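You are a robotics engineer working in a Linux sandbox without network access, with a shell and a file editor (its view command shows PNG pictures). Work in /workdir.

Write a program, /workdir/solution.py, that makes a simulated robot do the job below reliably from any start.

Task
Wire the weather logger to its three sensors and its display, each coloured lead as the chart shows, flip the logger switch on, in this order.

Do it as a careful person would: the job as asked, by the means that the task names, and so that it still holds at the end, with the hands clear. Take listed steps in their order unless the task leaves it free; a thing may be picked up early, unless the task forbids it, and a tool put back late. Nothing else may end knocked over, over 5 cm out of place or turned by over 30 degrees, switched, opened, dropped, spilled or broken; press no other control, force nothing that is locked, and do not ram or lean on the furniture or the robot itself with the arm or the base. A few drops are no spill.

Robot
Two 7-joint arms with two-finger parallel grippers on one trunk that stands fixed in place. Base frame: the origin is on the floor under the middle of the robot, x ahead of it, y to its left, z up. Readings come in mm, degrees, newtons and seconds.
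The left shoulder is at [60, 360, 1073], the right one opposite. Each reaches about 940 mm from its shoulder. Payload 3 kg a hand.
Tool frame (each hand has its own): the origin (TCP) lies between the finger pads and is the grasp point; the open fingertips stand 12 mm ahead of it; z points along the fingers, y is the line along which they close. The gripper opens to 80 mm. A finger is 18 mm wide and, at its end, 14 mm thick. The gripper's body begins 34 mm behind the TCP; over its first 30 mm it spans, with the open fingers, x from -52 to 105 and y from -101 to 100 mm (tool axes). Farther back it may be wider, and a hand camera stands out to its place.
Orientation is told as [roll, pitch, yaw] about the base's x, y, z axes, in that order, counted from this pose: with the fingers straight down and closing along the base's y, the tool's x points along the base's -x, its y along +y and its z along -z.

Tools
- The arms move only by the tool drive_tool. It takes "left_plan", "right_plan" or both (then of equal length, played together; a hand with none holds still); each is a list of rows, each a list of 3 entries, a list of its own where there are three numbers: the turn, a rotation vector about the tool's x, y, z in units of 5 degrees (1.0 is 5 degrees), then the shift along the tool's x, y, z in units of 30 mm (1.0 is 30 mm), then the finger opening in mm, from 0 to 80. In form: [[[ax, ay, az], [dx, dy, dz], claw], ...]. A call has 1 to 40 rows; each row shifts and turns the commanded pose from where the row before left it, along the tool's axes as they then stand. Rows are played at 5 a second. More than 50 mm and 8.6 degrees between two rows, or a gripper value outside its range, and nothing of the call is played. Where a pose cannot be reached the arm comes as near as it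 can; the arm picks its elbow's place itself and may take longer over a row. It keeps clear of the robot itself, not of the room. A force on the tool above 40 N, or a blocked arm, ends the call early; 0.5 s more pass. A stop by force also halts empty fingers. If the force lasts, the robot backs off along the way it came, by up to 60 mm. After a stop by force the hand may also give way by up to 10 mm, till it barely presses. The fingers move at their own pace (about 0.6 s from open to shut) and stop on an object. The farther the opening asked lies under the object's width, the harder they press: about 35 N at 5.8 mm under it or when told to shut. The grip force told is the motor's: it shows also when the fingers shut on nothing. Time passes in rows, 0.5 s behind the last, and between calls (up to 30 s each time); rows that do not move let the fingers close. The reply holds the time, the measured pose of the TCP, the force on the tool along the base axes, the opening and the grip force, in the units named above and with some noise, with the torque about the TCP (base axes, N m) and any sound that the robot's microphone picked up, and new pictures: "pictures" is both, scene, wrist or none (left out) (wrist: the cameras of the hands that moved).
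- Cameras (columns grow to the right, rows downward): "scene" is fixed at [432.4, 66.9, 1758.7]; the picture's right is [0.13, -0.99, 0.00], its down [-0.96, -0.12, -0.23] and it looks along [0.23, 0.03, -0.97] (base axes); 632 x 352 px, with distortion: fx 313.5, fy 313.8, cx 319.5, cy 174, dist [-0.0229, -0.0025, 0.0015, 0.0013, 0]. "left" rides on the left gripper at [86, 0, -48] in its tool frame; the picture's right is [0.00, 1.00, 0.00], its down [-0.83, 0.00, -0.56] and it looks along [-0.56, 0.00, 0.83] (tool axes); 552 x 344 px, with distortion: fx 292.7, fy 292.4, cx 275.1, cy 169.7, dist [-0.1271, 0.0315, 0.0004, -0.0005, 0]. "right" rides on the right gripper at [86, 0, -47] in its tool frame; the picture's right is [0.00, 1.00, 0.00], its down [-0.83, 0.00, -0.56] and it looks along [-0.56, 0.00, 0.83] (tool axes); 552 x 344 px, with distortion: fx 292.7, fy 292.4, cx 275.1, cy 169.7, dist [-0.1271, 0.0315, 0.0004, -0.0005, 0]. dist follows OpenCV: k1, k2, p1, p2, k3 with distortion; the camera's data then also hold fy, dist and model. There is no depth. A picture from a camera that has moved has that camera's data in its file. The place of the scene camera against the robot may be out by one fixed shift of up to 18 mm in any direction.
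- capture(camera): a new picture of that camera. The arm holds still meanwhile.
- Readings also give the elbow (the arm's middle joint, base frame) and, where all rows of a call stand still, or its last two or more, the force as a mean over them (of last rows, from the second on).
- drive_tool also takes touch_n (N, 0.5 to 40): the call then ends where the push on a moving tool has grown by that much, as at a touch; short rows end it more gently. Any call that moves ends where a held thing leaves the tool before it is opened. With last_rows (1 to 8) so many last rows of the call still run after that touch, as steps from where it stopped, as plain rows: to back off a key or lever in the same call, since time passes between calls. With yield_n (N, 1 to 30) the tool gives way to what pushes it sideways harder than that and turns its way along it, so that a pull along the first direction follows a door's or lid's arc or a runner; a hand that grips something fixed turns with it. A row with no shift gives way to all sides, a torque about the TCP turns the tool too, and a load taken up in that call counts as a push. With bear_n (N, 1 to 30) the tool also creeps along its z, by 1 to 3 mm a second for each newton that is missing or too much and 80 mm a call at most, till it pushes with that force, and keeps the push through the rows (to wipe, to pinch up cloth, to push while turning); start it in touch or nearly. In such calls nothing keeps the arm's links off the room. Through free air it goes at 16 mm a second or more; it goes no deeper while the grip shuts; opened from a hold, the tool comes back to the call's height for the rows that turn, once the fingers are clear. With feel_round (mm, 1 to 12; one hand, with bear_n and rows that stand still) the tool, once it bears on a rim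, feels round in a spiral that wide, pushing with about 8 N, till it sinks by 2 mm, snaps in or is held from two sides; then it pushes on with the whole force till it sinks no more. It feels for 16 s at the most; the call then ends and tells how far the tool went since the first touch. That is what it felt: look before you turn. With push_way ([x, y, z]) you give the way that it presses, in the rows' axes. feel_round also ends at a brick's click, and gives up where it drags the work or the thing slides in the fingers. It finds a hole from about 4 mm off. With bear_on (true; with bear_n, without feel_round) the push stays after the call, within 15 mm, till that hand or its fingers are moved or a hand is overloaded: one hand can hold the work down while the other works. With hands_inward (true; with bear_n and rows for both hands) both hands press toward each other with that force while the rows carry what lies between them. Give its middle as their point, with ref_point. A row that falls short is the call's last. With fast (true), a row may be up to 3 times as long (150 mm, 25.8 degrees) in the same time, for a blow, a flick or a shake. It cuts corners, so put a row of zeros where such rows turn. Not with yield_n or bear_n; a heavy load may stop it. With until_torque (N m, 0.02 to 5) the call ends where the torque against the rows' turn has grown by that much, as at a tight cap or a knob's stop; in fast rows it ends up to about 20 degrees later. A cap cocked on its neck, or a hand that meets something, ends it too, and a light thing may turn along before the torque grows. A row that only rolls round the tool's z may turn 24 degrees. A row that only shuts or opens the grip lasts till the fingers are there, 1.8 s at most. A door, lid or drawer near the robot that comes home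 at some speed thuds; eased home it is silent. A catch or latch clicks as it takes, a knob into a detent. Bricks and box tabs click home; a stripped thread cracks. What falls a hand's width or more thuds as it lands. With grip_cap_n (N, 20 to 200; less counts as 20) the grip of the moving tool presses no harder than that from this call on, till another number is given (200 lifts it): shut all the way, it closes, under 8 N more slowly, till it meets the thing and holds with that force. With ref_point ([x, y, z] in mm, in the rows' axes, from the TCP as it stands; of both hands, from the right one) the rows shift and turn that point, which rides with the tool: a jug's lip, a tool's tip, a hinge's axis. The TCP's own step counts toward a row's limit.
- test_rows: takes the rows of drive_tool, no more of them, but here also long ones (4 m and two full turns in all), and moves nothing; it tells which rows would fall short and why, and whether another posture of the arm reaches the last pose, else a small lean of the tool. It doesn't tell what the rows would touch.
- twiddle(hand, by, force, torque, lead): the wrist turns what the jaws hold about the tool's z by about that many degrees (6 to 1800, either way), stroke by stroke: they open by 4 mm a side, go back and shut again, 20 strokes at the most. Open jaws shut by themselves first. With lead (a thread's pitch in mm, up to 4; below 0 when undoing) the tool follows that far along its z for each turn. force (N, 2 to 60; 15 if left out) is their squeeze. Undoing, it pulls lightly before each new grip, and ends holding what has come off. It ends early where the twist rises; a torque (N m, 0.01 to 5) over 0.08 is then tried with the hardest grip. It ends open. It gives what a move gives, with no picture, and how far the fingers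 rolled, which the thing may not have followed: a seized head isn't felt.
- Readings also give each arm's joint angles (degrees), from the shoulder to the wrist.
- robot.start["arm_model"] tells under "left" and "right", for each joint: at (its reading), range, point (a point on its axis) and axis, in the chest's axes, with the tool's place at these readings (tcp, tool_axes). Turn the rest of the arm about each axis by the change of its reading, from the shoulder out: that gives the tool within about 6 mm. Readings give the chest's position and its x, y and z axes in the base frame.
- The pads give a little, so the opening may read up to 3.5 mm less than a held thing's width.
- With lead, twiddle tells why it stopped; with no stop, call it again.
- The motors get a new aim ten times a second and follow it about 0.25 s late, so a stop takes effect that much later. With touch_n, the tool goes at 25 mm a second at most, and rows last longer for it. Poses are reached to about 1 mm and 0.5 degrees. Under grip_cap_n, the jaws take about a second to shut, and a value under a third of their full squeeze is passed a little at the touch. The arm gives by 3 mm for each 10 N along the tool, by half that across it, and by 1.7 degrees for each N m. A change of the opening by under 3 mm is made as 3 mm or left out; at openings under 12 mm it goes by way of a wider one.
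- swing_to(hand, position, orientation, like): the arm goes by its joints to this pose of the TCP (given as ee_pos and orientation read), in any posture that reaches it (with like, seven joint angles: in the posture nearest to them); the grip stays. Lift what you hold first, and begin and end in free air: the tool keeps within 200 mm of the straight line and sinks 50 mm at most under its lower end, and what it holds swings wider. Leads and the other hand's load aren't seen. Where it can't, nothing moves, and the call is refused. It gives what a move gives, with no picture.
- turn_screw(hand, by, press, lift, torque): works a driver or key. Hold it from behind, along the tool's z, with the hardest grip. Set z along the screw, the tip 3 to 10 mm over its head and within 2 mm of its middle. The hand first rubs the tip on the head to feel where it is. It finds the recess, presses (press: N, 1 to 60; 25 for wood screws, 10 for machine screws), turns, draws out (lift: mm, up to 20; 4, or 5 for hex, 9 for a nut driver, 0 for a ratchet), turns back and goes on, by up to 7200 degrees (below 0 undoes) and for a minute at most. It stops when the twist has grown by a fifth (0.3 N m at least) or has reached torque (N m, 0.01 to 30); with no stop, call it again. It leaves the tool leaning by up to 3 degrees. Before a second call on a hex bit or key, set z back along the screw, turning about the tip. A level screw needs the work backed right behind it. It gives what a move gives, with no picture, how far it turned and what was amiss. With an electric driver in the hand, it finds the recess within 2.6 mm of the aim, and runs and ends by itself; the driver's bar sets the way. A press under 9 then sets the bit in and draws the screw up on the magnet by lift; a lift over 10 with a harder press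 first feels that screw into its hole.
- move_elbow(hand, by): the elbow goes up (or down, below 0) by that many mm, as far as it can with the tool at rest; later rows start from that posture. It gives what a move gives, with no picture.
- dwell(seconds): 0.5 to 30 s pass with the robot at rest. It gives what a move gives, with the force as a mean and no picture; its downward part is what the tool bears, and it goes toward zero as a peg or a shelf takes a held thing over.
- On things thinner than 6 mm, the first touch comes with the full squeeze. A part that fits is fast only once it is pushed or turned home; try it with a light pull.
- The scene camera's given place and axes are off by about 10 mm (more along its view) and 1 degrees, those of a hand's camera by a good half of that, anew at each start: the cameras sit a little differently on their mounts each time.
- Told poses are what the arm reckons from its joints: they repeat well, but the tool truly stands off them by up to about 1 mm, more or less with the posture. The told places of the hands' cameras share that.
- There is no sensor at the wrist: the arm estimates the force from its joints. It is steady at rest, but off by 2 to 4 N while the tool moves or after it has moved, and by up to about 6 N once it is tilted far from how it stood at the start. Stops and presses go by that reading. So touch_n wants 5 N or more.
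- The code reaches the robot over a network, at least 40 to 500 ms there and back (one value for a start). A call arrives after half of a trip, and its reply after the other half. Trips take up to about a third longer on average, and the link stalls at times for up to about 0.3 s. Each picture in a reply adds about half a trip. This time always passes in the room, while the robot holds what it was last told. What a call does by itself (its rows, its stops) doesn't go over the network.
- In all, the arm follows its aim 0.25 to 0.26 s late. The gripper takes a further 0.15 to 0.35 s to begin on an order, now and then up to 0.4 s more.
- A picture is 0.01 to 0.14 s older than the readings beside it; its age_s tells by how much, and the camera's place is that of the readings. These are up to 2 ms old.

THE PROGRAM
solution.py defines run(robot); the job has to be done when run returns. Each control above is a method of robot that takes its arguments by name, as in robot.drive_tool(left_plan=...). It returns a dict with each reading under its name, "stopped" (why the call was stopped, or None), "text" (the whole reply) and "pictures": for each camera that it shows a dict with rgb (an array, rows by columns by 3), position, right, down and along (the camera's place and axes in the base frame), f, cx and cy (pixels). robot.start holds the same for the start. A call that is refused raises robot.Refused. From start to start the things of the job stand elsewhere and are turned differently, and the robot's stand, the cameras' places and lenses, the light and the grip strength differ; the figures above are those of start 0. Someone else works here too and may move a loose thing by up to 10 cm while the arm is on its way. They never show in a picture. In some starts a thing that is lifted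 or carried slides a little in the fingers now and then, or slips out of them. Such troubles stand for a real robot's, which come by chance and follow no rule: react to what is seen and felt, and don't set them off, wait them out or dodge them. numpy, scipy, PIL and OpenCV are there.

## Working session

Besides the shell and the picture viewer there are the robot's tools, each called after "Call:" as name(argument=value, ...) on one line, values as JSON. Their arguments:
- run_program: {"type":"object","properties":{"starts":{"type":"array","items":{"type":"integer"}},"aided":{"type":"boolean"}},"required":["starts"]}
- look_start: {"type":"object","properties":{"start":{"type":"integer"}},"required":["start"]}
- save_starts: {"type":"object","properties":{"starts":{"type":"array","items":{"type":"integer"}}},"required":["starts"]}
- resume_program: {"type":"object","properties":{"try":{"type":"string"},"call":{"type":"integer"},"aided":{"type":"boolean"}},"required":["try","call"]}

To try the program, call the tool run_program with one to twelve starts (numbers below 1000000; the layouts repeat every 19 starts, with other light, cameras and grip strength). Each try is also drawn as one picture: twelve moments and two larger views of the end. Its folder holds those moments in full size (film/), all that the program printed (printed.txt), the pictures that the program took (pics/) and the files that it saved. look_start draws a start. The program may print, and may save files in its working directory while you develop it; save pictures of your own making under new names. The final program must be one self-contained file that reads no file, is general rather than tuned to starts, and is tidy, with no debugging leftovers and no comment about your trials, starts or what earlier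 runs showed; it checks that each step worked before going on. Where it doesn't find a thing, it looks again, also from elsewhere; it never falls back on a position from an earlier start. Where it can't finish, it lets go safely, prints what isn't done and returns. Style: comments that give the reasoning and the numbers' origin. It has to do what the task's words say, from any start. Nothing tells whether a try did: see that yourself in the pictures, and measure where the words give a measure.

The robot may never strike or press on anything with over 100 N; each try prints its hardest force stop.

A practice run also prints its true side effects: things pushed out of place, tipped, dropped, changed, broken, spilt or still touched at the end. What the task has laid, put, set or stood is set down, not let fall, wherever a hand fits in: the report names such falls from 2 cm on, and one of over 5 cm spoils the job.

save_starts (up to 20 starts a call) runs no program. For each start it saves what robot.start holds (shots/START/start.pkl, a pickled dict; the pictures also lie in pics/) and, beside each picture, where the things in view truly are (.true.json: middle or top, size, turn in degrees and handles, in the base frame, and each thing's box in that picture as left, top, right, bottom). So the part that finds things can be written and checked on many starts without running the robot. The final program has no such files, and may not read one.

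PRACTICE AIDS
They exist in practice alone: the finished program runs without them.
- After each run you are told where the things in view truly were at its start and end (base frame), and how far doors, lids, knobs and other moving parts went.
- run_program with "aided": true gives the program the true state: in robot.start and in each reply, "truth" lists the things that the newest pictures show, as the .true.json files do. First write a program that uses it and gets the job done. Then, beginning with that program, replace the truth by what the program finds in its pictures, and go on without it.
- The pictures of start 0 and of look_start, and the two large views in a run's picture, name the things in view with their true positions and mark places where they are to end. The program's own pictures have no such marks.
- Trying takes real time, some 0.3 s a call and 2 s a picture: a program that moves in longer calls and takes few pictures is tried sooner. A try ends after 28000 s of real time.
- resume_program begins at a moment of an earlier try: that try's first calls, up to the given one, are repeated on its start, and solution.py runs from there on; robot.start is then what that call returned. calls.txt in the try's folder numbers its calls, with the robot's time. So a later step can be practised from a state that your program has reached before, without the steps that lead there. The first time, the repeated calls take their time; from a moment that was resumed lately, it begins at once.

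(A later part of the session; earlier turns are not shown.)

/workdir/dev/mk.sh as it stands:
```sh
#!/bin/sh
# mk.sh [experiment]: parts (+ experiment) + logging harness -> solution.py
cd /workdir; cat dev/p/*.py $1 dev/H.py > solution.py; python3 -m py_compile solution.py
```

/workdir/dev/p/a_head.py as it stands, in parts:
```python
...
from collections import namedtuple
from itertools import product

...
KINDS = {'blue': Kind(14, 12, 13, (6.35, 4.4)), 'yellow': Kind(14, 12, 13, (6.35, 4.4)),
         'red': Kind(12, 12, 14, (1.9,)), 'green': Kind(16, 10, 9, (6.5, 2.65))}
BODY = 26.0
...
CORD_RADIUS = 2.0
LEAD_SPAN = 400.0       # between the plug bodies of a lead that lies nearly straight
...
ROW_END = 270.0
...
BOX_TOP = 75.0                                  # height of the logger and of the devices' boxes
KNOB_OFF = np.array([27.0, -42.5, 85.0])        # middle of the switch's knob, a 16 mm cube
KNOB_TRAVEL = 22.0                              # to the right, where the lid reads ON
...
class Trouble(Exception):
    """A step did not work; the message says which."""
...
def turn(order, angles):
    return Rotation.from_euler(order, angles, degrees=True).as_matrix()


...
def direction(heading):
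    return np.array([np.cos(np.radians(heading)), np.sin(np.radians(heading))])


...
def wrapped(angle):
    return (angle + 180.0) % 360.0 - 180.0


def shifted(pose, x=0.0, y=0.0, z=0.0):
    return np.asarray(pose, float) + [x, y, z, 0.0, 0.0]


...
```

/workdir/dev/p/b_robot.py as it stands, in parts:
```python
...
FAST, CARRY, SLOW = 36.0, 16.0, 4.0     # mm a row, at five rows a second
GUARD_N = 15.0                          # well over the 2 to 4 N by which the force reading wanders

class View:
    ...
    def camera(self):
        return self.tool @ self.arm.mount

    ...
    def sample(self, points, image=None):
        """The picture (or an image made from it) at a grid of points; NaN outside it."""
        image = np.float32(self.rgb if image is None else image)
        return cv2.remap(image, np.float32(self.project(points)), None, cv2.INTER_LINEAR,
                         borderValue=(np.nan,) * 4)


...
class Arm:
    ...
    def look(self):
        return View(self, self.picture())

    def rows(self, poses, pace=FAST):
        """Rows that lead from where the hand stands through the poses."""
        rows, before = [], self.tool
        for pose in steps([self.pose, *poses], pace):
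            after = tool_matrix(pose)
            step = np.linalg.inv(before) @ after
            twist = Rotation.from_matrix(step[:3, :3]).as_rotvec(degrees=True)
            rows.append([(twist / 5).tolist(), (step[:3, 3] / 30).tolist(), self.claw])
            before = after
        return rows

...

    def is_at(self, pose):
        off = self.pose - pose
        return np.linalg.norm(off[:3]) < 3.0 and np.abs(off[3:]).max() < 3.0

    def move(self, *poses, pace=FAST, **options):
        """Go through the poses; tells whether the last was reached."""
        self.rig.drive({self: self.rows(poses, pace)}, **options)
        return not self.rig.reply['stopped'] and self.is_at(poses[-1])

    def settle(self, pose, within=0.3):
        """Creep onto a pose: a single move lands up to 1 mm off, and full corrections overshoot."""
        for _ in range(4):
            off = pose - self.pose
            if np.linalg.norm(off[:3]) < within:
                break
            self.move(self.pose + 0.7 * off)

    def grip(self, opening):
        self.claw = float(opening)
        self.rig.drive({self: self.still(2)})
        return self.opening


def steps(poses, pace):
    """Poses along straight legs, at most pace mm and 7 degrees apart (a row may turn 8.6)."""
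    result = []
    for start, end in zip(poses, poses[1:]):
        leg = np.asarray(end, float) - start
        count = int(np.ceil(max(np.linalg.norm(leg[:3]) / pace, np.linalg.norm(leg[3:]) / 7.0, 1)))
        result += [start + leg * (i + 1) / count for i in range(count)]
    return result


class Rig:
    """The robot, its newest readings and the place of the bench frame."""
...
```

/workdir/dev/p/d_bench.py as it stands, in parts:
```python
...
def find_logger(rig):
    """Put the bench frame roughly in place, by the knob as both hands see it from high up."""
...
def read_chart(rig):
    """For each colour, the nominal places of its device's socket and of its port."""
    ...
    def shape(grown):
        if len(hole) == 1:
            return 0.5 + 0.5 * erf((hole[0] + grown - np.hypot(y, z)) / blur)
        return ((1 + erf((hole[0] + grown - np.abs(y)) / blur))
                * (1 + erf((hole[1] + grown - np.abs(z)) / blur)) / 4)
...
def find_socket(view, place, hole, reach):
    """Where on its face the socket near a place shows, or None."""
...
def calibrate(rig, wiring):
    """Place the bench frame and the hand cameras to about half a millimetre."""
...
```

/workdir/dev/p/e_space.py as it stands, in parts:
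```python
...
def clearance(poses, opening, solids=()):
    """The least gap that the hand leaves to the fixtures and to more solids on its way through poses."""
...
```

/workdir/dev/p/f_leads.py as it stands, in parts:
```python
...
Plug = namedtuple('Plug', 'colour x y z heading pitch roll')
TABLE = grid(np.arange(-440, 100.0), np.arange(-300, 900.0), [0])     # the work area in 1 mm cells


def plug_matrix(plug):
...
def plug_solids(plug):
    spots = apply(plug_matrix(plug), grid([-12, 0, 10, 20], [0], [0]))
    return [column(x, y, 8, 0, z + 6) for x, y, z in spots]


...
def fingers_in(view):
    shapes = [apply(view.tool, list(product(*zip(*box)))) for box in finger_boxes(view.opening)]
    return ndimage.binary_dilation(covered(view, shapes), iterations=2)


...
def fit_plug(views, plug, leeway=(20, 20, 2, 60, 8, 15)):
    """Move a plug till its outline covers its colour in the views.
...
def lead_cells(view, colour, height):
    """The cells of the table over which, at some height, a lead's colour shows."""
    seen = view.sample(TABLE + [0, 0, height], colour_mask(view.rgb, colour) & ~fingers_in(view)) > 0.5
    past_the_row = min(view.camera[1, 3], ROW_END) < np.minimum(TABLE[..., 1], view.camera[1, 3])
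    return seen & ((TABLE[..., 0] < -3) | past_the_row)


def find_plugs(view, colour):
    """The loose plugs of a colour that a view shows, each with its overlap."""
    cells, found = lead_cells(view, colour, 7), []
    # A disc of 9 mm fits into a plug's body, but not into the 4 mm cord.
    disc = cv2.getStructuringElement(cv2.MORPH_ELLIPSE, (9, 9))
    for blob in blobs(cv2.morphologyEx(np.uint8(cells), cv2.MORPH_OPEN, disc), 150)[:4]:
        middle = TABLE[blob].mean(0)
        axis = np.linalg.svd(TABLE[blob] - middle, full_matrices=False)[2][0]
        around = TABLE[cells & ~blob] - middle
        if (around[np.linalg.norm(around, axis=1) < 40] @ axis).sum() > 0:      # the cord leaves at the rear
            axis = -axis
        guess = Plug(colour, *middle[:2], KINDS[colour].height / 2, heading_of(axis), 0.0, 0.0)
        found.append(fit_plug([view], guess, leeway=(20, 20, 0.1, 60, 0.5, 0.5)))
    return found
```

View /workdir/dev/a.png

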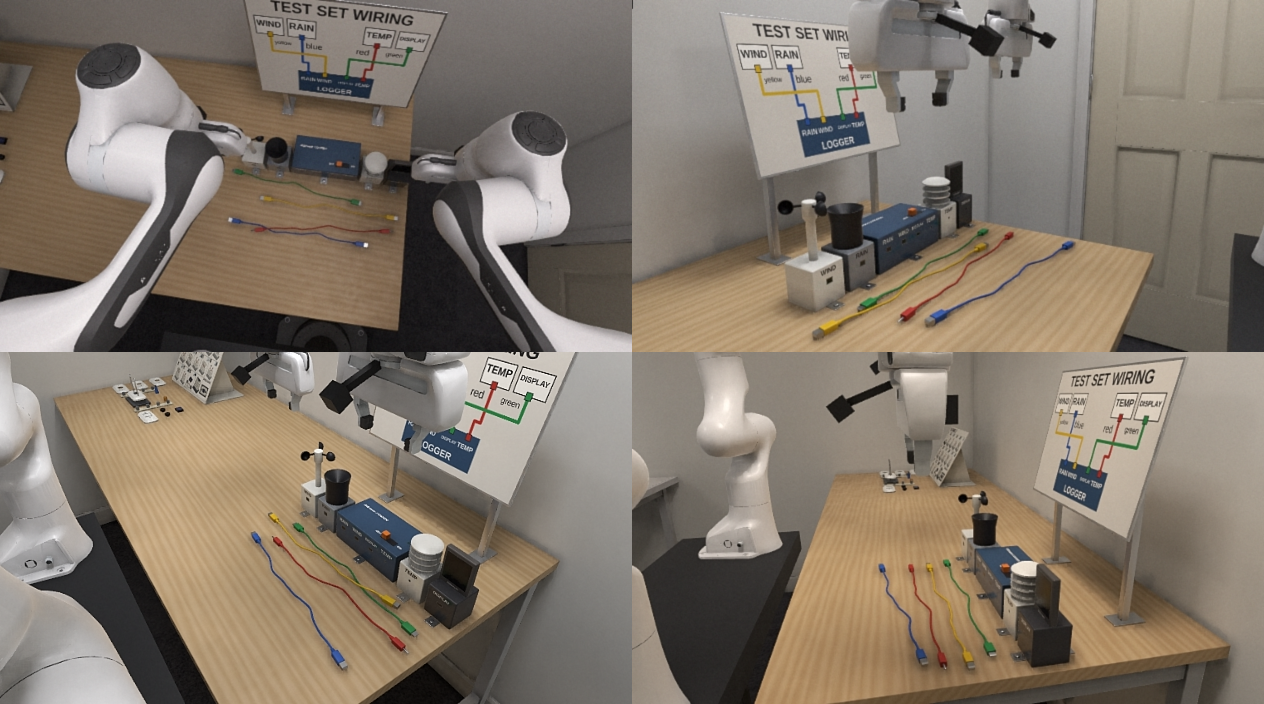

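```bash
cd /workdir; python3 - <<'E'
p='/workdir/dev/p/f_leads.py'; s=open(p).read()
s=s.replace('''    """The loose plugs of a colour that a view shows, each with its overlap."""''','''    """The loose plugs of a colour that a view shows whole."""''')
s=s.replace('''        found.append(fit_plug([view], guess, leeway=(20, 20, 0.1, 60, 0.5, 0.5)))
    return found
''','''        plug, overlap = fit_plug([view], guess, leeway=(20, 20, 0.1, 60, 0.5, 0.5))
        ends = view.sample(np.array([[middle + 30 * axis, middle - 30 * axis]]), fingers_in(view))
        if overlap > GOOD_OVERLAP and (ends == 0).all():
            found.append(plug)
    return found
''')
s=s.replace("     # the work area in 1 mm cells\n","     # the work area in 1 mm cells\nGOOD_OVERLAP = 0.68                     # true plugs reach 0.75 to 0.95\n")
s=s.replace("past_the_row = min(view.camera[1, 3], ROW_END) < np.minimum(TABLE[..., 1], view.camera[1, 3])","past_the_row = np.minimum(TABLE[..., 1], view.camera[1, 3]) > ROW_END")
open(p,'w').write(s)
p='/workdir/dev/p/b_robot.py'; s=open(p).read()
s=s.replace('''    def rows(self, poses, pace=FAST):''','''    def rows(self, poses, pace=FAST, swing=SWING):''').replace("steps([self.pose, *poses], pace):","steps([self.pose, *poses], pace, swing):")
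s=s.replace('''def steps(poses, pace):
    """Poses along straight legs, at most pace mm and 7 degrees apart (a row may turn 8.6)."""''','''def steps(poses, pace, swing=SWING):
    """Poses along straight legs, at most pace mm and swing degrees apart."""''').replace("leg[3:]) / 7.0","leg[3:]) / swing")
s=s.replace("GUARD_N =","SWING = 7.0                             # degrees a row; 8.6 are allowed\nGUARD_N =")
s=s.replace('''    def is_at(self''','''    def reaches(self, poses):
        plan = {self.side + '_plan': self.rows(poses, pace=300, swing=50)}
        return 'fall short' not in self.rig.robot.test_rows(**plan)['text']

    def is_at(self''')
open(p,'w').write(s)
E
cat > dev/p/g_handling.py <<'E'
# ---------------------------------------------------------------- getting about and looking over the table

REST = {'left': (-240, 500, 320, -15, 0), 'right': (-200, -370, 320, -15, 0)}
Scene = namedtuple('Scene', 'plugs cords')      # the loose plugs, and for each colour the places it covers


def raised(pose):
    return shifted(pose, z=max(0.0, ABOVE_ALL - pose[2]))


def go_over(arm, pose):
    """Up, across above all the devices, and down."""
    if not arm.is_at(pose) and not arm.move(raised(arm.pose), raised(pose), pose) and not arm.move(pose):
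        raise Trouble(f'the {arm.side} hand did not get to its place')


def travel(arm, pose, opening):
    """Go to a pose, once the other hand is out of the way."""
    for other in arm.rig.arms:
        if other is not arm:
            go_over(other, REST[other.side])
    arm.claw = float(opening)
    go_over(arm, pose)


def survey(rig, wanted):
    """Look over the table, from more places if fewer plugs show than wanted (a count for each colour)."""
    sightings, cords = [], {colour: np.zeros(TABLE.shape[:2], bool) for colour in KINDS}
    for x, left_y, right_y in ((-240, 500, 0), (-190, 330, -120), (-290, 620, 110)):
        for arm, y in zip(rig.arms, (left_y, right_y)):
            go_over(arm, (x, y, *REST[arm.side][2:]))
        for view, colour in product([arm.look() for arm in rig.arms], KINDS):
            cords[colour] |= lead_cells(view, colour, CORD_RADIUS)
            sightings += [(abs(plug.y - view.camera[1, 3]), plug) for plug in find_plugs(view, colour)]
        plugs = []
        for _, plug in sorted(sightings):       # the view from nearest overhead counts
            if all(other.colour != plug.colour or apart(other, plug) > BODY for other in plugs):
                plugs.append(plug)
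        if all(sum(plug.colour == colour for plug in plugs) >= count for colour, count in wanted.items()):
            break
    return Scene(plugs, {colour: TABLE[cells] for colour, cells in cords.items()})


def apart(one, other):
    return np.hypot(one.x - other.x, one.y - other.y)


def plugs_of(scene, colour):
    """A lead's loose plugs from right to left."""
    return sorted((plug for plug in scene.plugs if plug.colour == colour), key=lambda plug: plug.y)


def solids_round(scene, plug):
    return [solid for other in scene.plugs if other.colour != plug.colour or apart(other, plug) > BODY
            for solid in plug_solids(other)]


# ---------------------------------------------------------------- moving plugs

# How the hand holds a plug: turned from its heading, leaning, with the TCP so far behind the body's
# middle, the fingertips so high above its underside, and opened so much wider than it beforehand.
Grasp = namedtuple('Grasp', 'turn lean back gap slack')
# At 32 degrees the hand passes under the sensors' heads while its camera still clears the table;
# 8 mm back leaves the fingers clear of the device when the plug is home.
WIRING_GRASPS = [Grasp(0, 32, 8, 1.4, slack) for slack in (12, 7)]
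# Just to move a plug any hold will do; at 5 mm the fingertips stay above a cord that lies beside it.
MOVING_GRASPS = [Grasp(turn_by, lean, 0, gap, slack)
                 for lean, gap, slack in ((5, 1.5, 12), (30, 1.5, 12), (0, 5.0, 7)) for turn_by in (0, 180)]
HOVER = (80.0, 25.0)    # heights over the grasp from which the plug is measured
LIFT = 22.0             # enough to pass over another plug


def hand_pose(plug, grasp):
    lean = np.radians(grasp.lean)
    tip = 9 * np.sin(lean) + 12 * np.cos(lean)      # how far the fingers' lowest edge is under the TCP
    z = max(plug.z - KINDS[plug.colour].height / 2, 0.0) + grasp.gap + tip
    heading = np.clip(wrapped(plug.heading + grasp.turn), -177, 177)
    return np.array([*(plug[1:3] - grasp.back * direction(plug.heading)), z, grasp.lean, heading])


def hand_way(plug, grasp, route):
    """The hand's poses that take a plug along a route of (x, y, height over the table, heading)."""
    start, way = hand_pose(plug, grasp), []
    for x, y, lift, heading in route:
        place = Plug(plug.colour, x, y, KINDS[plug.colour].height / 2 + lift, heading, 0, 0)
        way.append(np.array([*hand_pose(place, grasp)[:4], start[4] + heading - plug.heading]))
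    return way


def has_room(scene, plug, grasp):
    """Whether the hand can come down on a plug without touching a fixture, a plug or a cord."""
    pose, opening = hand_pose(plug, grasp), KINDS[plug.colour].width + grasp.slack
    cords = np.concatenate([cells for colour, cells in scene.cords.items() if colour != plug.colour])
    along, across, _ = np.abs((cords - pose[:3]) @ turn('z', plug.heading)).T
    if grasp.gap < 2 * CORD_RADIUS and ((along < 11) & (across < opening / 2 + 15)).sum() > 8:
        return False
    return clearance([raised(pose), pose], opening, solids_round(scene, plug)) > 3.0


def choose_grasp(arms, scene, plug, grasps, route):
    """The first arm and grasp that can take a plug along a route, or None."""
    for grasp in grasps:
        pose, way = hand_pose(plug, grasp), hand_way(plug, grasp, route)
        if max(abs(step[4]) for step in way) > 178 or not has_room(scene, plug, grasp):
            continue
        if clearance([pose, *way], KINDS[plug.colour].width) < 7.0:
            continue
        for arm in arms:
            if arm.reaches([raised(pose), pose, *way]):
                return arm, grasp
    return None


def measure(arm, plug, pose_for, opening, heights=HOVER):
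    """Look at a plug from close over the pose that is meant for it; it may have been moved meanwhile."""
    travel(arm, shifted(pose_for(plug), z=heights[0]), opening)
    views, planned = [], plug
    for height in heights:
        if views and not arm.move(shifted(pose_for(plug), z=height), touch_n=GUARD_N):
            raise Trouble(f'the hand touched something over the {plug.colour} plug')
        views.append(arm.look())
        plug, overlap = fit_plug(views, plug._replace(z=planned.z, pitch=0, roll=0))
        if overlap < GOOD_OVERLAP or apart(plug, planned) > 12 or abs(wrapped(plug.heading - planned.heading)) > 12:
            raise Trouble(f'the {plug.colour} plug is not where it was')
    return plug


def check_held(arm, colour):
    """A plug held by its sides keeps the fingers 0.8 mm under its width apart."""
    if abs(arm.opening - (KINDS[colour].width - 0.8)) > 1.2:
        raise Trouble(f'the {colour} plug is not in the fingers (opening {arm.opening:.1f})')


def pick(arm, scene, plug, grasp):
    """Take hold of a plug; gives the plug as it was measured from close by."""
    plug = measure(arm, plug, lambda seen: hand_pose(seen, grasp), KINDS[plug.colour].width + grasp.slack)
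    if plug.z < KINDS[plug.colour].height / 2 + 1.5:
        plug = plug._replace(z=KINDS[plug.colour].height / 2)
    pose = hand_pose(plug, grasp)
    if not has_room(scene, plug, grasp) or not arm.move(shifted(pose, z=15), pose, touch_n=GUARD_N):
        raise Trouble(f'no room for the fingers at the {plug.colour} plug')
    arm.settle(pose)
    arm.grip(0)
    check_held(arm, plug.colour)
    return plug


def carry(arm, colour, way):
    for pose in way:
        arrived = arm.move(pose, pace=CARRY)
        check_held(arm, colour)
        if not arrived:
            raise Trouble(f'the hand was stopped while carrying the {colour} plug')


def let_go(arm):
    arm.grip(arm.opening + 9)
    arm.move(shifted(arm.pose, z=30), pace=CARRY)


def shift_plug(rig, scene, plug, route):
    """Lay a plug down at the end of a route of (x, y, heading); tells whether there was a way to."""
    route = [(x, y, LIFT, heading) for x, y, heading in [(plug.x, plug.y, plug.heading), *route]]
    arms = rig.arms if plug.y + route[-1][1] > 0 else rig.arms[::-1]
    choice = choose_grasp(arms, scene, plug, MOVING_GRASPS, route)
    if choice:
        arm, grasp = choice
        way = hand_way(pick(arm, scene, plug, grasp), grasp, route)
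        carry(arm, plug.colour, way)
        arm.move(shifted(way[-1], z=-LIFT), touch_n=GUARD_N)
        let_go(arm)
    return bool(choice)


def rake_plug(rig, scene, plug):
    """Draw a plug away from the devices with shut fingers; tells whether there was a way to.

    A hand that closes on a plug lying along the row stands out 103 mm toward the devices. Facing
    them it is slim, so it can reach behind the plug.
    """
    if plug.x < FREE_X + 10:
        return False
    for lean, room in ((10, 18), (22, 18), (33, 18), (33, 15)):
        def behind(seen):
            return hand_pose(seen._replace(x=seen.x + room, z=0, heading=0), Grasp(0, lean, -9 * (lean < 20), 5.0, 0))

        start = behind(plug)
        end = shifted(start, x=FREE_X - room + 8 - plug.x)
        if clearance([raised(start), start, end], 0) < 2.5 or clearance([start], 0, solids_round(scene, plug)) < 1:
            continue
        for arm in rig.arms if plug.y > 0 else rig.arms[::-1]:
            if arm.reaches([raised(start), start, end]):
                start = behind(measure(arm, plug, behind, 0, HOVER[:1]))
                if not (arm.move(shifted(start, z=40), start, touch_n=GUARD_N) and arm.move(end, touch_n=GUARD_N)):
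                    raise Trouble(f'the hand touched something at the {plug.colour} plug')
                arm.move(shifted(end, x=8, z=10))
                return True
    return False


FREE_X = -135.0         # from here on the hand has room to turn any way
LANES_X = (-285.0, -220.0, -155.0, -90.0)
ASIDE_Y = ROW_END + 110.0       # where the trailing plug of a lead that is laid aside should end


def lay_aside(rig, scene, colour, lane):
    """One step toward pulling a lead out to the left by its left plug; tells whether one was open."""
    plugs = plugs_of(scene, colour)
    if len(plugs) < 2:
        return False
    left = plugs[-1]
    route = [(min(left.x, lane), max(left.y, ASIDE_Y), 90), (lane, ASIDE_Y + LEAD_SPAN, 90)]
    return shift_plug(rig, scene, left, route) or rake_plug(rig, scene, left)


def clear_front(rig):
    """Lay the leads side by side on the bare table left of the devices; gives each one's lane.

    Where they lie at first, the loops of wired leads would cover the plugs of the others.
    """
    lanes = {}
    for _ in range(16):
        with attempt(rig):
            scene = survey(rig, dict.fromkeys(KINDS, 2))
            if not lanes:
                outer_first = sorted(KINDS, key=lambda c: np.mean([p.x for p in plugs_of(scene, c)] or [0]))
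                lanes = dict(zip(outer_first, LANES_X))
            waiting = [colour for colour in lanes if any(plug.y < ROW_END for plug in plugs_of(scene, colour))]
            if not any(lay_aside(rig, scene, colour, lanes[colour]) for colour in waiting):
                break
    return lanes


def back_off(arm):
    """Put down whatever the hand holds, away from the devices, and rise clear."""
    if arm.pose[2] < ABOVE_ALL - 5:
        if arm.claw == 0 and arm.opening > 3:
            if arm.pose[2] > 30:
                arm.move(shifted(arm.pose, x=min(0, FREE_X - arm.pose[0])), touch_n=30)
            arm.move(shifted(arm.pose, z=17 - arm.pose[2]), touch_n=GUARD_N)
            let_go(arm)
        arm.move(raised(arm.pose), pace=CARRY)


@contextmanager
def attempt(rig):
    """A step that may fail: the hands then get clear, so that the caller can look again."""
    try:
        yield
    except (Trouble, rig.robot.Refused) as trouble:
        print('Trying again:', trouble)
        for arm in rig.arms:
            back_off(arm)


E
cat > dev/p/h_wiring.py <<'E'
# ---------------------------------------------------------------- plugging in

CORRIDOR_X = -280.0     # the loops of wired leads reach 200 mm from the devices
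# Offsets (left, up) at which a socket is tried. It catches a plug from 1 mm off, and the fingers
# centre a plug sideways but let it tip, so height comes first.
TRIES = [(0, 0), (0, 1.4), (0, -1.4), (1.2, 0), (-1.2, 0), (0, 2.8), (0, -2.8),
         (1.2, 1.4), (-1.2, 1.4), (1.2, -1.4), (-1.2, -1.4), (0, 4.2), (0, -4.2)]


def arm_for(rig, socket):
    return rig.left if socket[1] > 0 else rig.right


def sight_sockets(rig, wiring):
    """Measure each socket from where its arm will stand to plug it, which cancels that arm's error."""
    sockets = [(place, KINDS[colour].hole) for colour, places in wiring.items() for place in places]
    last = None
    for place, hole in sorted(sockets, key=lambda socket: socket[0][1]):
        arm = arm_for(rig, place)
        for x, z in ((-55, 60), (-75, 70), (-65, 50)):
            pose = (x, place[1], z, 32, 0)
            if arm is not last:
                travel(arm, pose, 50)
            last = arm
            arm.move(pose, pace=CARRY)
            seen = find_socket(arm.look(), place, hole, 4.0)
            if seen is not None:
                place[:] = seen
                break
        else:
            raise Trouble('a socket does not show where the chart has it')


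def push_home(arm, colour, mouth):
    """Feel a held plug into its socket and push it home. At the mouth pose its nose meets the face."""
    nose = KINDS[colour].nose
    for left, up in TRIES:
        before = shifted(mouth, -4, left, up)
        arm.move(before, touch_n=GUARD_N)
        arm.settle(before)
        check_held(arm, colour)
        arm.move(shifted(arm.pose, x=10), pace=1.0, touch_n=8)
        if arm.pose[0] - mouth[0] > 1.6:
            arm.move(shifted(arm.pose, x=nose + 5), pace=1.5, touch_n=28)
            if arm.pose[0] - mouth[0] > nose - 2:
                return
        arm.move(shifted(arm.pose, x=before[0] - arm.pose[0]), pace=SLOW)
    raise Trouble(f'the {colour} plug did not go into its socket')


def plug_in(rig, scene, plug, socket, tethered):
    """Take a plug to its socket; tells whether there was a way to."""
    kind = KINDS[plug.colour]
    lift = socket[2] - kind.height / 2
    corners = [(plug.x, plug.y, plug.heading)]
    if not tethered and plug.y - socket[1] > 200:
        corners.append((min(plug.x, CORRIDOR_X + 40), socket[1] + 200, -90))
    corners += [(-210, socket[1], 0), (-100, socket[1], 0)]
    route = [(x, y, lift + 8, heading) for x, y, heading in corners]
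    route.append((-BODY / 2 - kind.nose - 12, socket[1], lift, 0))
    choice = choose_grasp([arm_for(rig, socket)], scene, plug, WIRING_GRASPS, route)
    if choice:
        arm, grasp = choice
        way = hand_way(pick(arm, scene, plug, grasp), grasp, route)
        carry(arm, plug.colour, way)
        push_home(arm, plug.colour, shifted(way[-1], x=12))
        arm.grip(kind.width + 12)
        arm.move(shifted(arm.pose, x=-25, z=40), pace=CARRY)
    return bool(choice)


def fetch(rig, scene, plug, socket, other_socket):
    """Move a plug to a free place from which it can be taken to its socket."""
    if other_socket is None:
        route = [(CORRIDOR_X, max(plug.y - 60, socket[1] + 130), -90), (CORRIDOR_X, socket[1] + 130, -60)]
    else:
        route = [(CORRIDOR_X + 10, other_socket[1] + 160, 95)]
    if not (shift_plug(rig, scene, plug, route) or rake_plug(rig, scene, plug)):
        raise Trouble(f'no way to take the {plug.colour} plug')


def wire_lead(rig, colour, sockets):
    """Plug in both ends of a lead: the right plug first and to the right, so that it doesn't cross itself."""
    empty, filled = sorted(sockets, key=lambda socket: socket[1]), []
    for _ in range(10):
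        with attempt(rig):
            scene = survey(rig, {colour: len(empty)})
            plugs = plugs_of(scene, colour)
            if not plugs:
                raise Trouble(f'no loose {colour} plug shows')
            if plug_in(rig, scene, plugs[0], empty[0], bool(filled)):
                filled.append(empty.pop(0))
            else:
                fetch(rig, scene, plugs[0], empty[0], filled[0] if filled else None)
        if not empty:
            return
    raise Trouble(f'the {colour} lead could not be wired')


E
cat > dev/p/i_main.py <<'E'
# ---------------------------------------------------------------- the switch, and the whole job

def switch_on(rig):
    """Push the knob to the right with the side of the shut fingers, the hand standing across the row."""
    x, y, _ = KNOB_OFF
    for arm, heading in ((rig.left, -90), (rig.right, 90), (rig.right, -90)):
        start = np.array([x, y + 8 + 9 + 6, BOX_TOP + 4 + 12, 0, heading])
        end = shifted(start, y=-6 - KNOB_TRAVEL - 4)
        if clearance([raised(start), start, end], 0) > 3 and arm.reaches([raised(start), start, end]):
            travel(arm, shifted(start, z=40), 0)
            if not arm.move(start, touch_n=GUARD_N):
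                raise Trouble('the hand touched something at the switch')
            arm.move(end, pace=2.0, touch_n=32)
            arm.move(shifted(arm.pose, y=10), shifted(arm.pose, y=10, z=40), pace=CARRY)
            return
    raise Trouble('the switch is out of reach')


def run(robot):
    rig = Rig(robot)
    try:
        find_logger(rig)
        wiring = read_chart(rig)
        calibrate(rig, wiring)
        sight_sockets(rig, wiring)
        lanes = clear_front(rig)
        *sensors, display = wiring
        for colour in [*sorted(sensors, key=lanes.get, reverse=True), display]:
            wire_lead(rig, colour, wiring[colour])
        switch_on(rig)
    except Trouble as trouble:
        print('Not done:', trouble)
    for arm in rig.arms:
        go_over(arm, REST[arm.side])
E
sed -i 's/^from itertools import product/from contextlib import contextmanager\nfrom itertools import product/' dev/p/a_head.py
cat > dev/H.py <<'E'


# ======== dev harness
import pickle as _pk, time as _tm
class _Log:
    def __init__(s, robot):
        s._r = robot; s.start = robot.start; s.Refused = robot.Refused; s.log = [('start', {}, s._slim(robot.start), '')]; s.ev = []
    def _slim(s, r):
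        r = dict(r); r.pop('arm_model', None); return r
    def __getattr__(s, name):
        def f(**kw):
            import sys
            fr = sys._getframe(1); st = []
            while fr and fr.f_code.co_name != 'run':
                if fr.f_code.co_name[0] not in '<_': st.append(fr.f_code.co_name)
                fr = fr.f_back
            r = getattr(s._r, name)(**kw); s.log.append((name, kw, s._slim(r), '/'.join(st[::-1]))); return r
        return f
def _plain(x):
    if isinstance(x, Arm): return x.side
    if isinstance(x, Scene): return ('scene', _plain(x.plugs))
    if isinstance(x, (list, tuple)): return [_plain(y) for y in x]
    if isinstance(x, dict): return {k: _plain(v) for k, v in x.items()}
    if isinstance(x, np.ndarray): return x.round(2).tolist() if x.size < 50 else '..'
    if isinstance(x, (float, np.floating)): return round(float(x), 2)
    if isinstance(x, (bool, np.bool_)): return bool(x)
    if isinstance(x, (str, int, type(None))): return x
    return '.'
def _trace(name):
    g = globals()[name]
    def _f(*a, **k):
        global _RIG
        if isinstance(a[0], Rig): _RIG = a[0]
        e = [name, len(LOG.log), _plain(a), None, None]; LOG.ev.append(e)
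        try:
            r = g(*a, **k); e[3] = _plain(r); return r
        except Exception as x:
            e[3] = 'EXC ' + str(x); raise
        finally: e[4] = len(LOG.log)
    globals()[name] = _f
for _n in 'find_logger survey choose_grasp measure pick shift_plug rake_plug push_home plug_in fetch switch_on standing_out knob_travel reseat held_offset'.split():
    if _n in globals(): _trace(_n)
_run = run
def run(robot):
    global LOG
    LOG = _Log(robot); t0 = _tm.time()
    try: _run(LOG)
    finally:
        _pk.dump(LOG.log, open('log.pkl', 'wb'))
        _pk.dump((LOG.ev, _RIG.frame, [(a.mount, a.tint) for a in _RIG.arms]), open('ev.pkl', 'wb'))
E
dev/mk.sh; df -h /workdir | tail -1
```

```text
/dev/vda        252G  1.7G   80G   3% /
```

Call:
run_program(starts=[3,5,13], aided=true)

```text
start 3: the program ran to its end; ended at 649 s after 360 calls; force stops 0; side effects: none; picture: runs/009_start3/film.png
truly, at the start (base frame, mm): blue lead middle [422.0, 26.0, 733.0]; blue plug middle [475.0, 222.0, 736.0], turned -15.0 degrees; blue plug middle [370.0, -171.0, 736.0], turned 165.0 degrees; red lead middle [503.0, 10.0, 733.0]; red plug middle [516.0, 213.0, 736.0], turned -4.0 degrees; red plug middle [489.0, -194.0, 736.0], turned 176.0 degrees; yellow lead middle [557.0, 79.0, 733.0]; yellow plug middle [555.0, 282.0, 736.0], turned 0.0 degrees; yellow plug middle [558.0, -125.0, 736.0], turned -180.0 degrees; green lead middle [598.0, 50.0, 733.0]; green plug middle [598.0, 252.0, 735.0], turned 0.0 degrees; green plug middle [598.0, -151.0, 735.0], turned 180.0 degrees; logger switch middle [677.0, -10.0, 815.0], slid to 0.0 (shut 0.0, open 22.0)
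truly, at the end (base frame, mm): blue lead middle [366.0, 611.0, 733.0]; blue plug middle [371.0, 408.0, 736.0], turned -177.0 degrees; red lead middle [433.0, 515.0, 733.0]; red plug middle [447.0, 312.0, 736.0], turned -176.0 degrees; yellow lead middle [376.0, 379.0, 733.0]; yellow plug middle [434.0, 574.0, 736.0], turned -19.0 degrees; yellow plug middle [371.0, 184.0, 736.0], turned -161.0 degrees; green lead middle [598.0, 50.0, 733.0]; green plug middle [598.0, 252.0, 735.0], turned 0.0 degrees; green plug middle [598.0, -151.0, 735.0], turned 180.0 degrees; logger switch middle [677.0, -10.0, 815.0], slid to 0.0 (shut 0.0, open 22.0)
truly, parts that move: logger switch slides from 0 (shut) to 22 (open) mm: 0 at the start, 0 to 0 on the way, 0 at the end
Trying again: the hand was stopped while carrying the red plug
Trying again: the hand was stopped while carrying the yellow plug
Not done: the yellow lead could not be wired

start 5: the program ran to its end; ended at 597 s after 352 calls; force stops 0; side effects: none; picture: runs/009_start5/film.png
truly, at the start (base frame, mm): blue lead middle [466.0, -47.0, 733.0]; blue plug middle [450.0, 156.0, 736.0], turned 4.0 degrees; blue plug middle [481.0, -250.0, 736.0], turned -176.0 degrees; red lead middle [513.0, -82.0, 733.0]; red plug middle [513.0, 122.0, 736.0], turned 0.0 degrees; red plug middle [513.0, -286.0, 736.0], turned -180.0 degrees; yellow lead middle [555.0, -68.0, 733.0]; yellow plug middle [559.0, 135.0, 736.0], turned -1.0 degrees; yellow plug middle [551.0, -272.0, 736.0], turned 179.0 degrees; green lead middle [599.0, -41.0, 733.0]; green plug middle [604.0, 160.0, 735.0], turned -2.0 degrees; green plug middle [593.0, -242.0, 735.0], turned 178.0 degrees; logger switch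 middle [677.0, -110.0, 815.0], slid to 0.0 (shut 0.0, open 22.0)
truly, at the end (base frame, mm): blue lead middle [374.0, 517.0, 733.0]; blue plug middle [365.0, 721.0, 736.0], turned 1.0 degrees; blue plug middle [392.0, 314.0, 736.0], turned -174.0 degrees; red lead middle [432.0, 514.0, 733.0]; red plug middle [447.0, 310.0, 736.0], turned -174.0 degrees; yellow lead middle [375.0, 280.0, 735.0]; yellow plug middle [449.0, 467.0, 736.0], turned -27.0 degrees; yellow plug middle [370.0, 86.0, 736.0], turned -160.0 degrees; green lead middle [599.0, -41.0, 733.0]; green plug middle [604.0, 160.0, 735.0], turned -2.0 degrees; green plug middle [593.0, -242.0, 735.0], turned 178.0 degrees; logger switch middle [677.0, -110.0, 815.0], slid to 0.0 (shut 0.0, open 22.0)
truly, parts that move: logger switch slides from 0 (shut) to 22 (open) mm: 0 at the start, 0 to 0 on the way, 0 at the end
Not done: the yellow lead could not be wired

start 13: the program ran to its end; ended at 746 s after 395 calls; force stops 0; side effects: none; picture: runs/009_start13/film.png
truly, at the start (base frame, mm): blue lead middle [433.0, 85.0, 733.0]; blue plug middle [435.0, 289.0, 736.0], turned -1.0 degrees; blue plug middle [431.0, -118.0, 736.0], turned 179.0 degrees; red lead middle [485.0, 8.0, 733.0]; red plug middle [489.0, 212.0, 736.0], turned -1.0 degrees; red plug middle [480.0, -196.0, 736.0], turned 179.0 degrees; yellow lead middle [526.0, 96.0, 733.0]; yellow plug middle [513.0, 299.0, 736.0], turned 3.0 degrees; yellow plug middle [537.0, -107.0, 736.0], turned -177.0 degrees; green lead middle [590.0, 42.0, 733.0]; green plug middle [592.0, 243.0, 735.0], turned 0.0 degrees; green plug middle [588.0, -160.0, 735.0], turned 180.0 degrees; logger switch middle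 [677.0, -10.0, 815.0], slid to 0.0 (shut 0.0, open 22.0)
truly, at the end (base frame, mm): blue lead middle [368.0, 608.0, 733.0]; blue plug middle [380.0, 405.0, 736.0], turned -176.0 degrees; red lead middle [430.0, 515.0, 733.0]; red plug middle [443.0, 312.0, 736.0], turned -176.0 degrees; yellow lead middle [368.0, 381.0, 735.0]; yellow plug middle [432.0, 572.0, 736.0], turned -20.0 degrees; yellow plug middle [370.0, 185.0, 736.0], turned -159.0 degrees; green lead middle [532.0, 581.0, 733.0]; green plug middle [543.0, 380.0, 735.0], turned 177.0 degrees; logger switch middle [677.0, -10.0, 815.0], slid to 0.0 (shut 0.0, open 22.0)
truly, parts that move: logger switch slides from 0 (shut) to 22 (open) mm: 0 at the start, 0 to 0 on the way, 0 at the end
Trying again: the hand was stopped while carrying the red plug
Trying again: the hand was stopped while carrying the green plug
Not done: the yellow lead could not be wired
```

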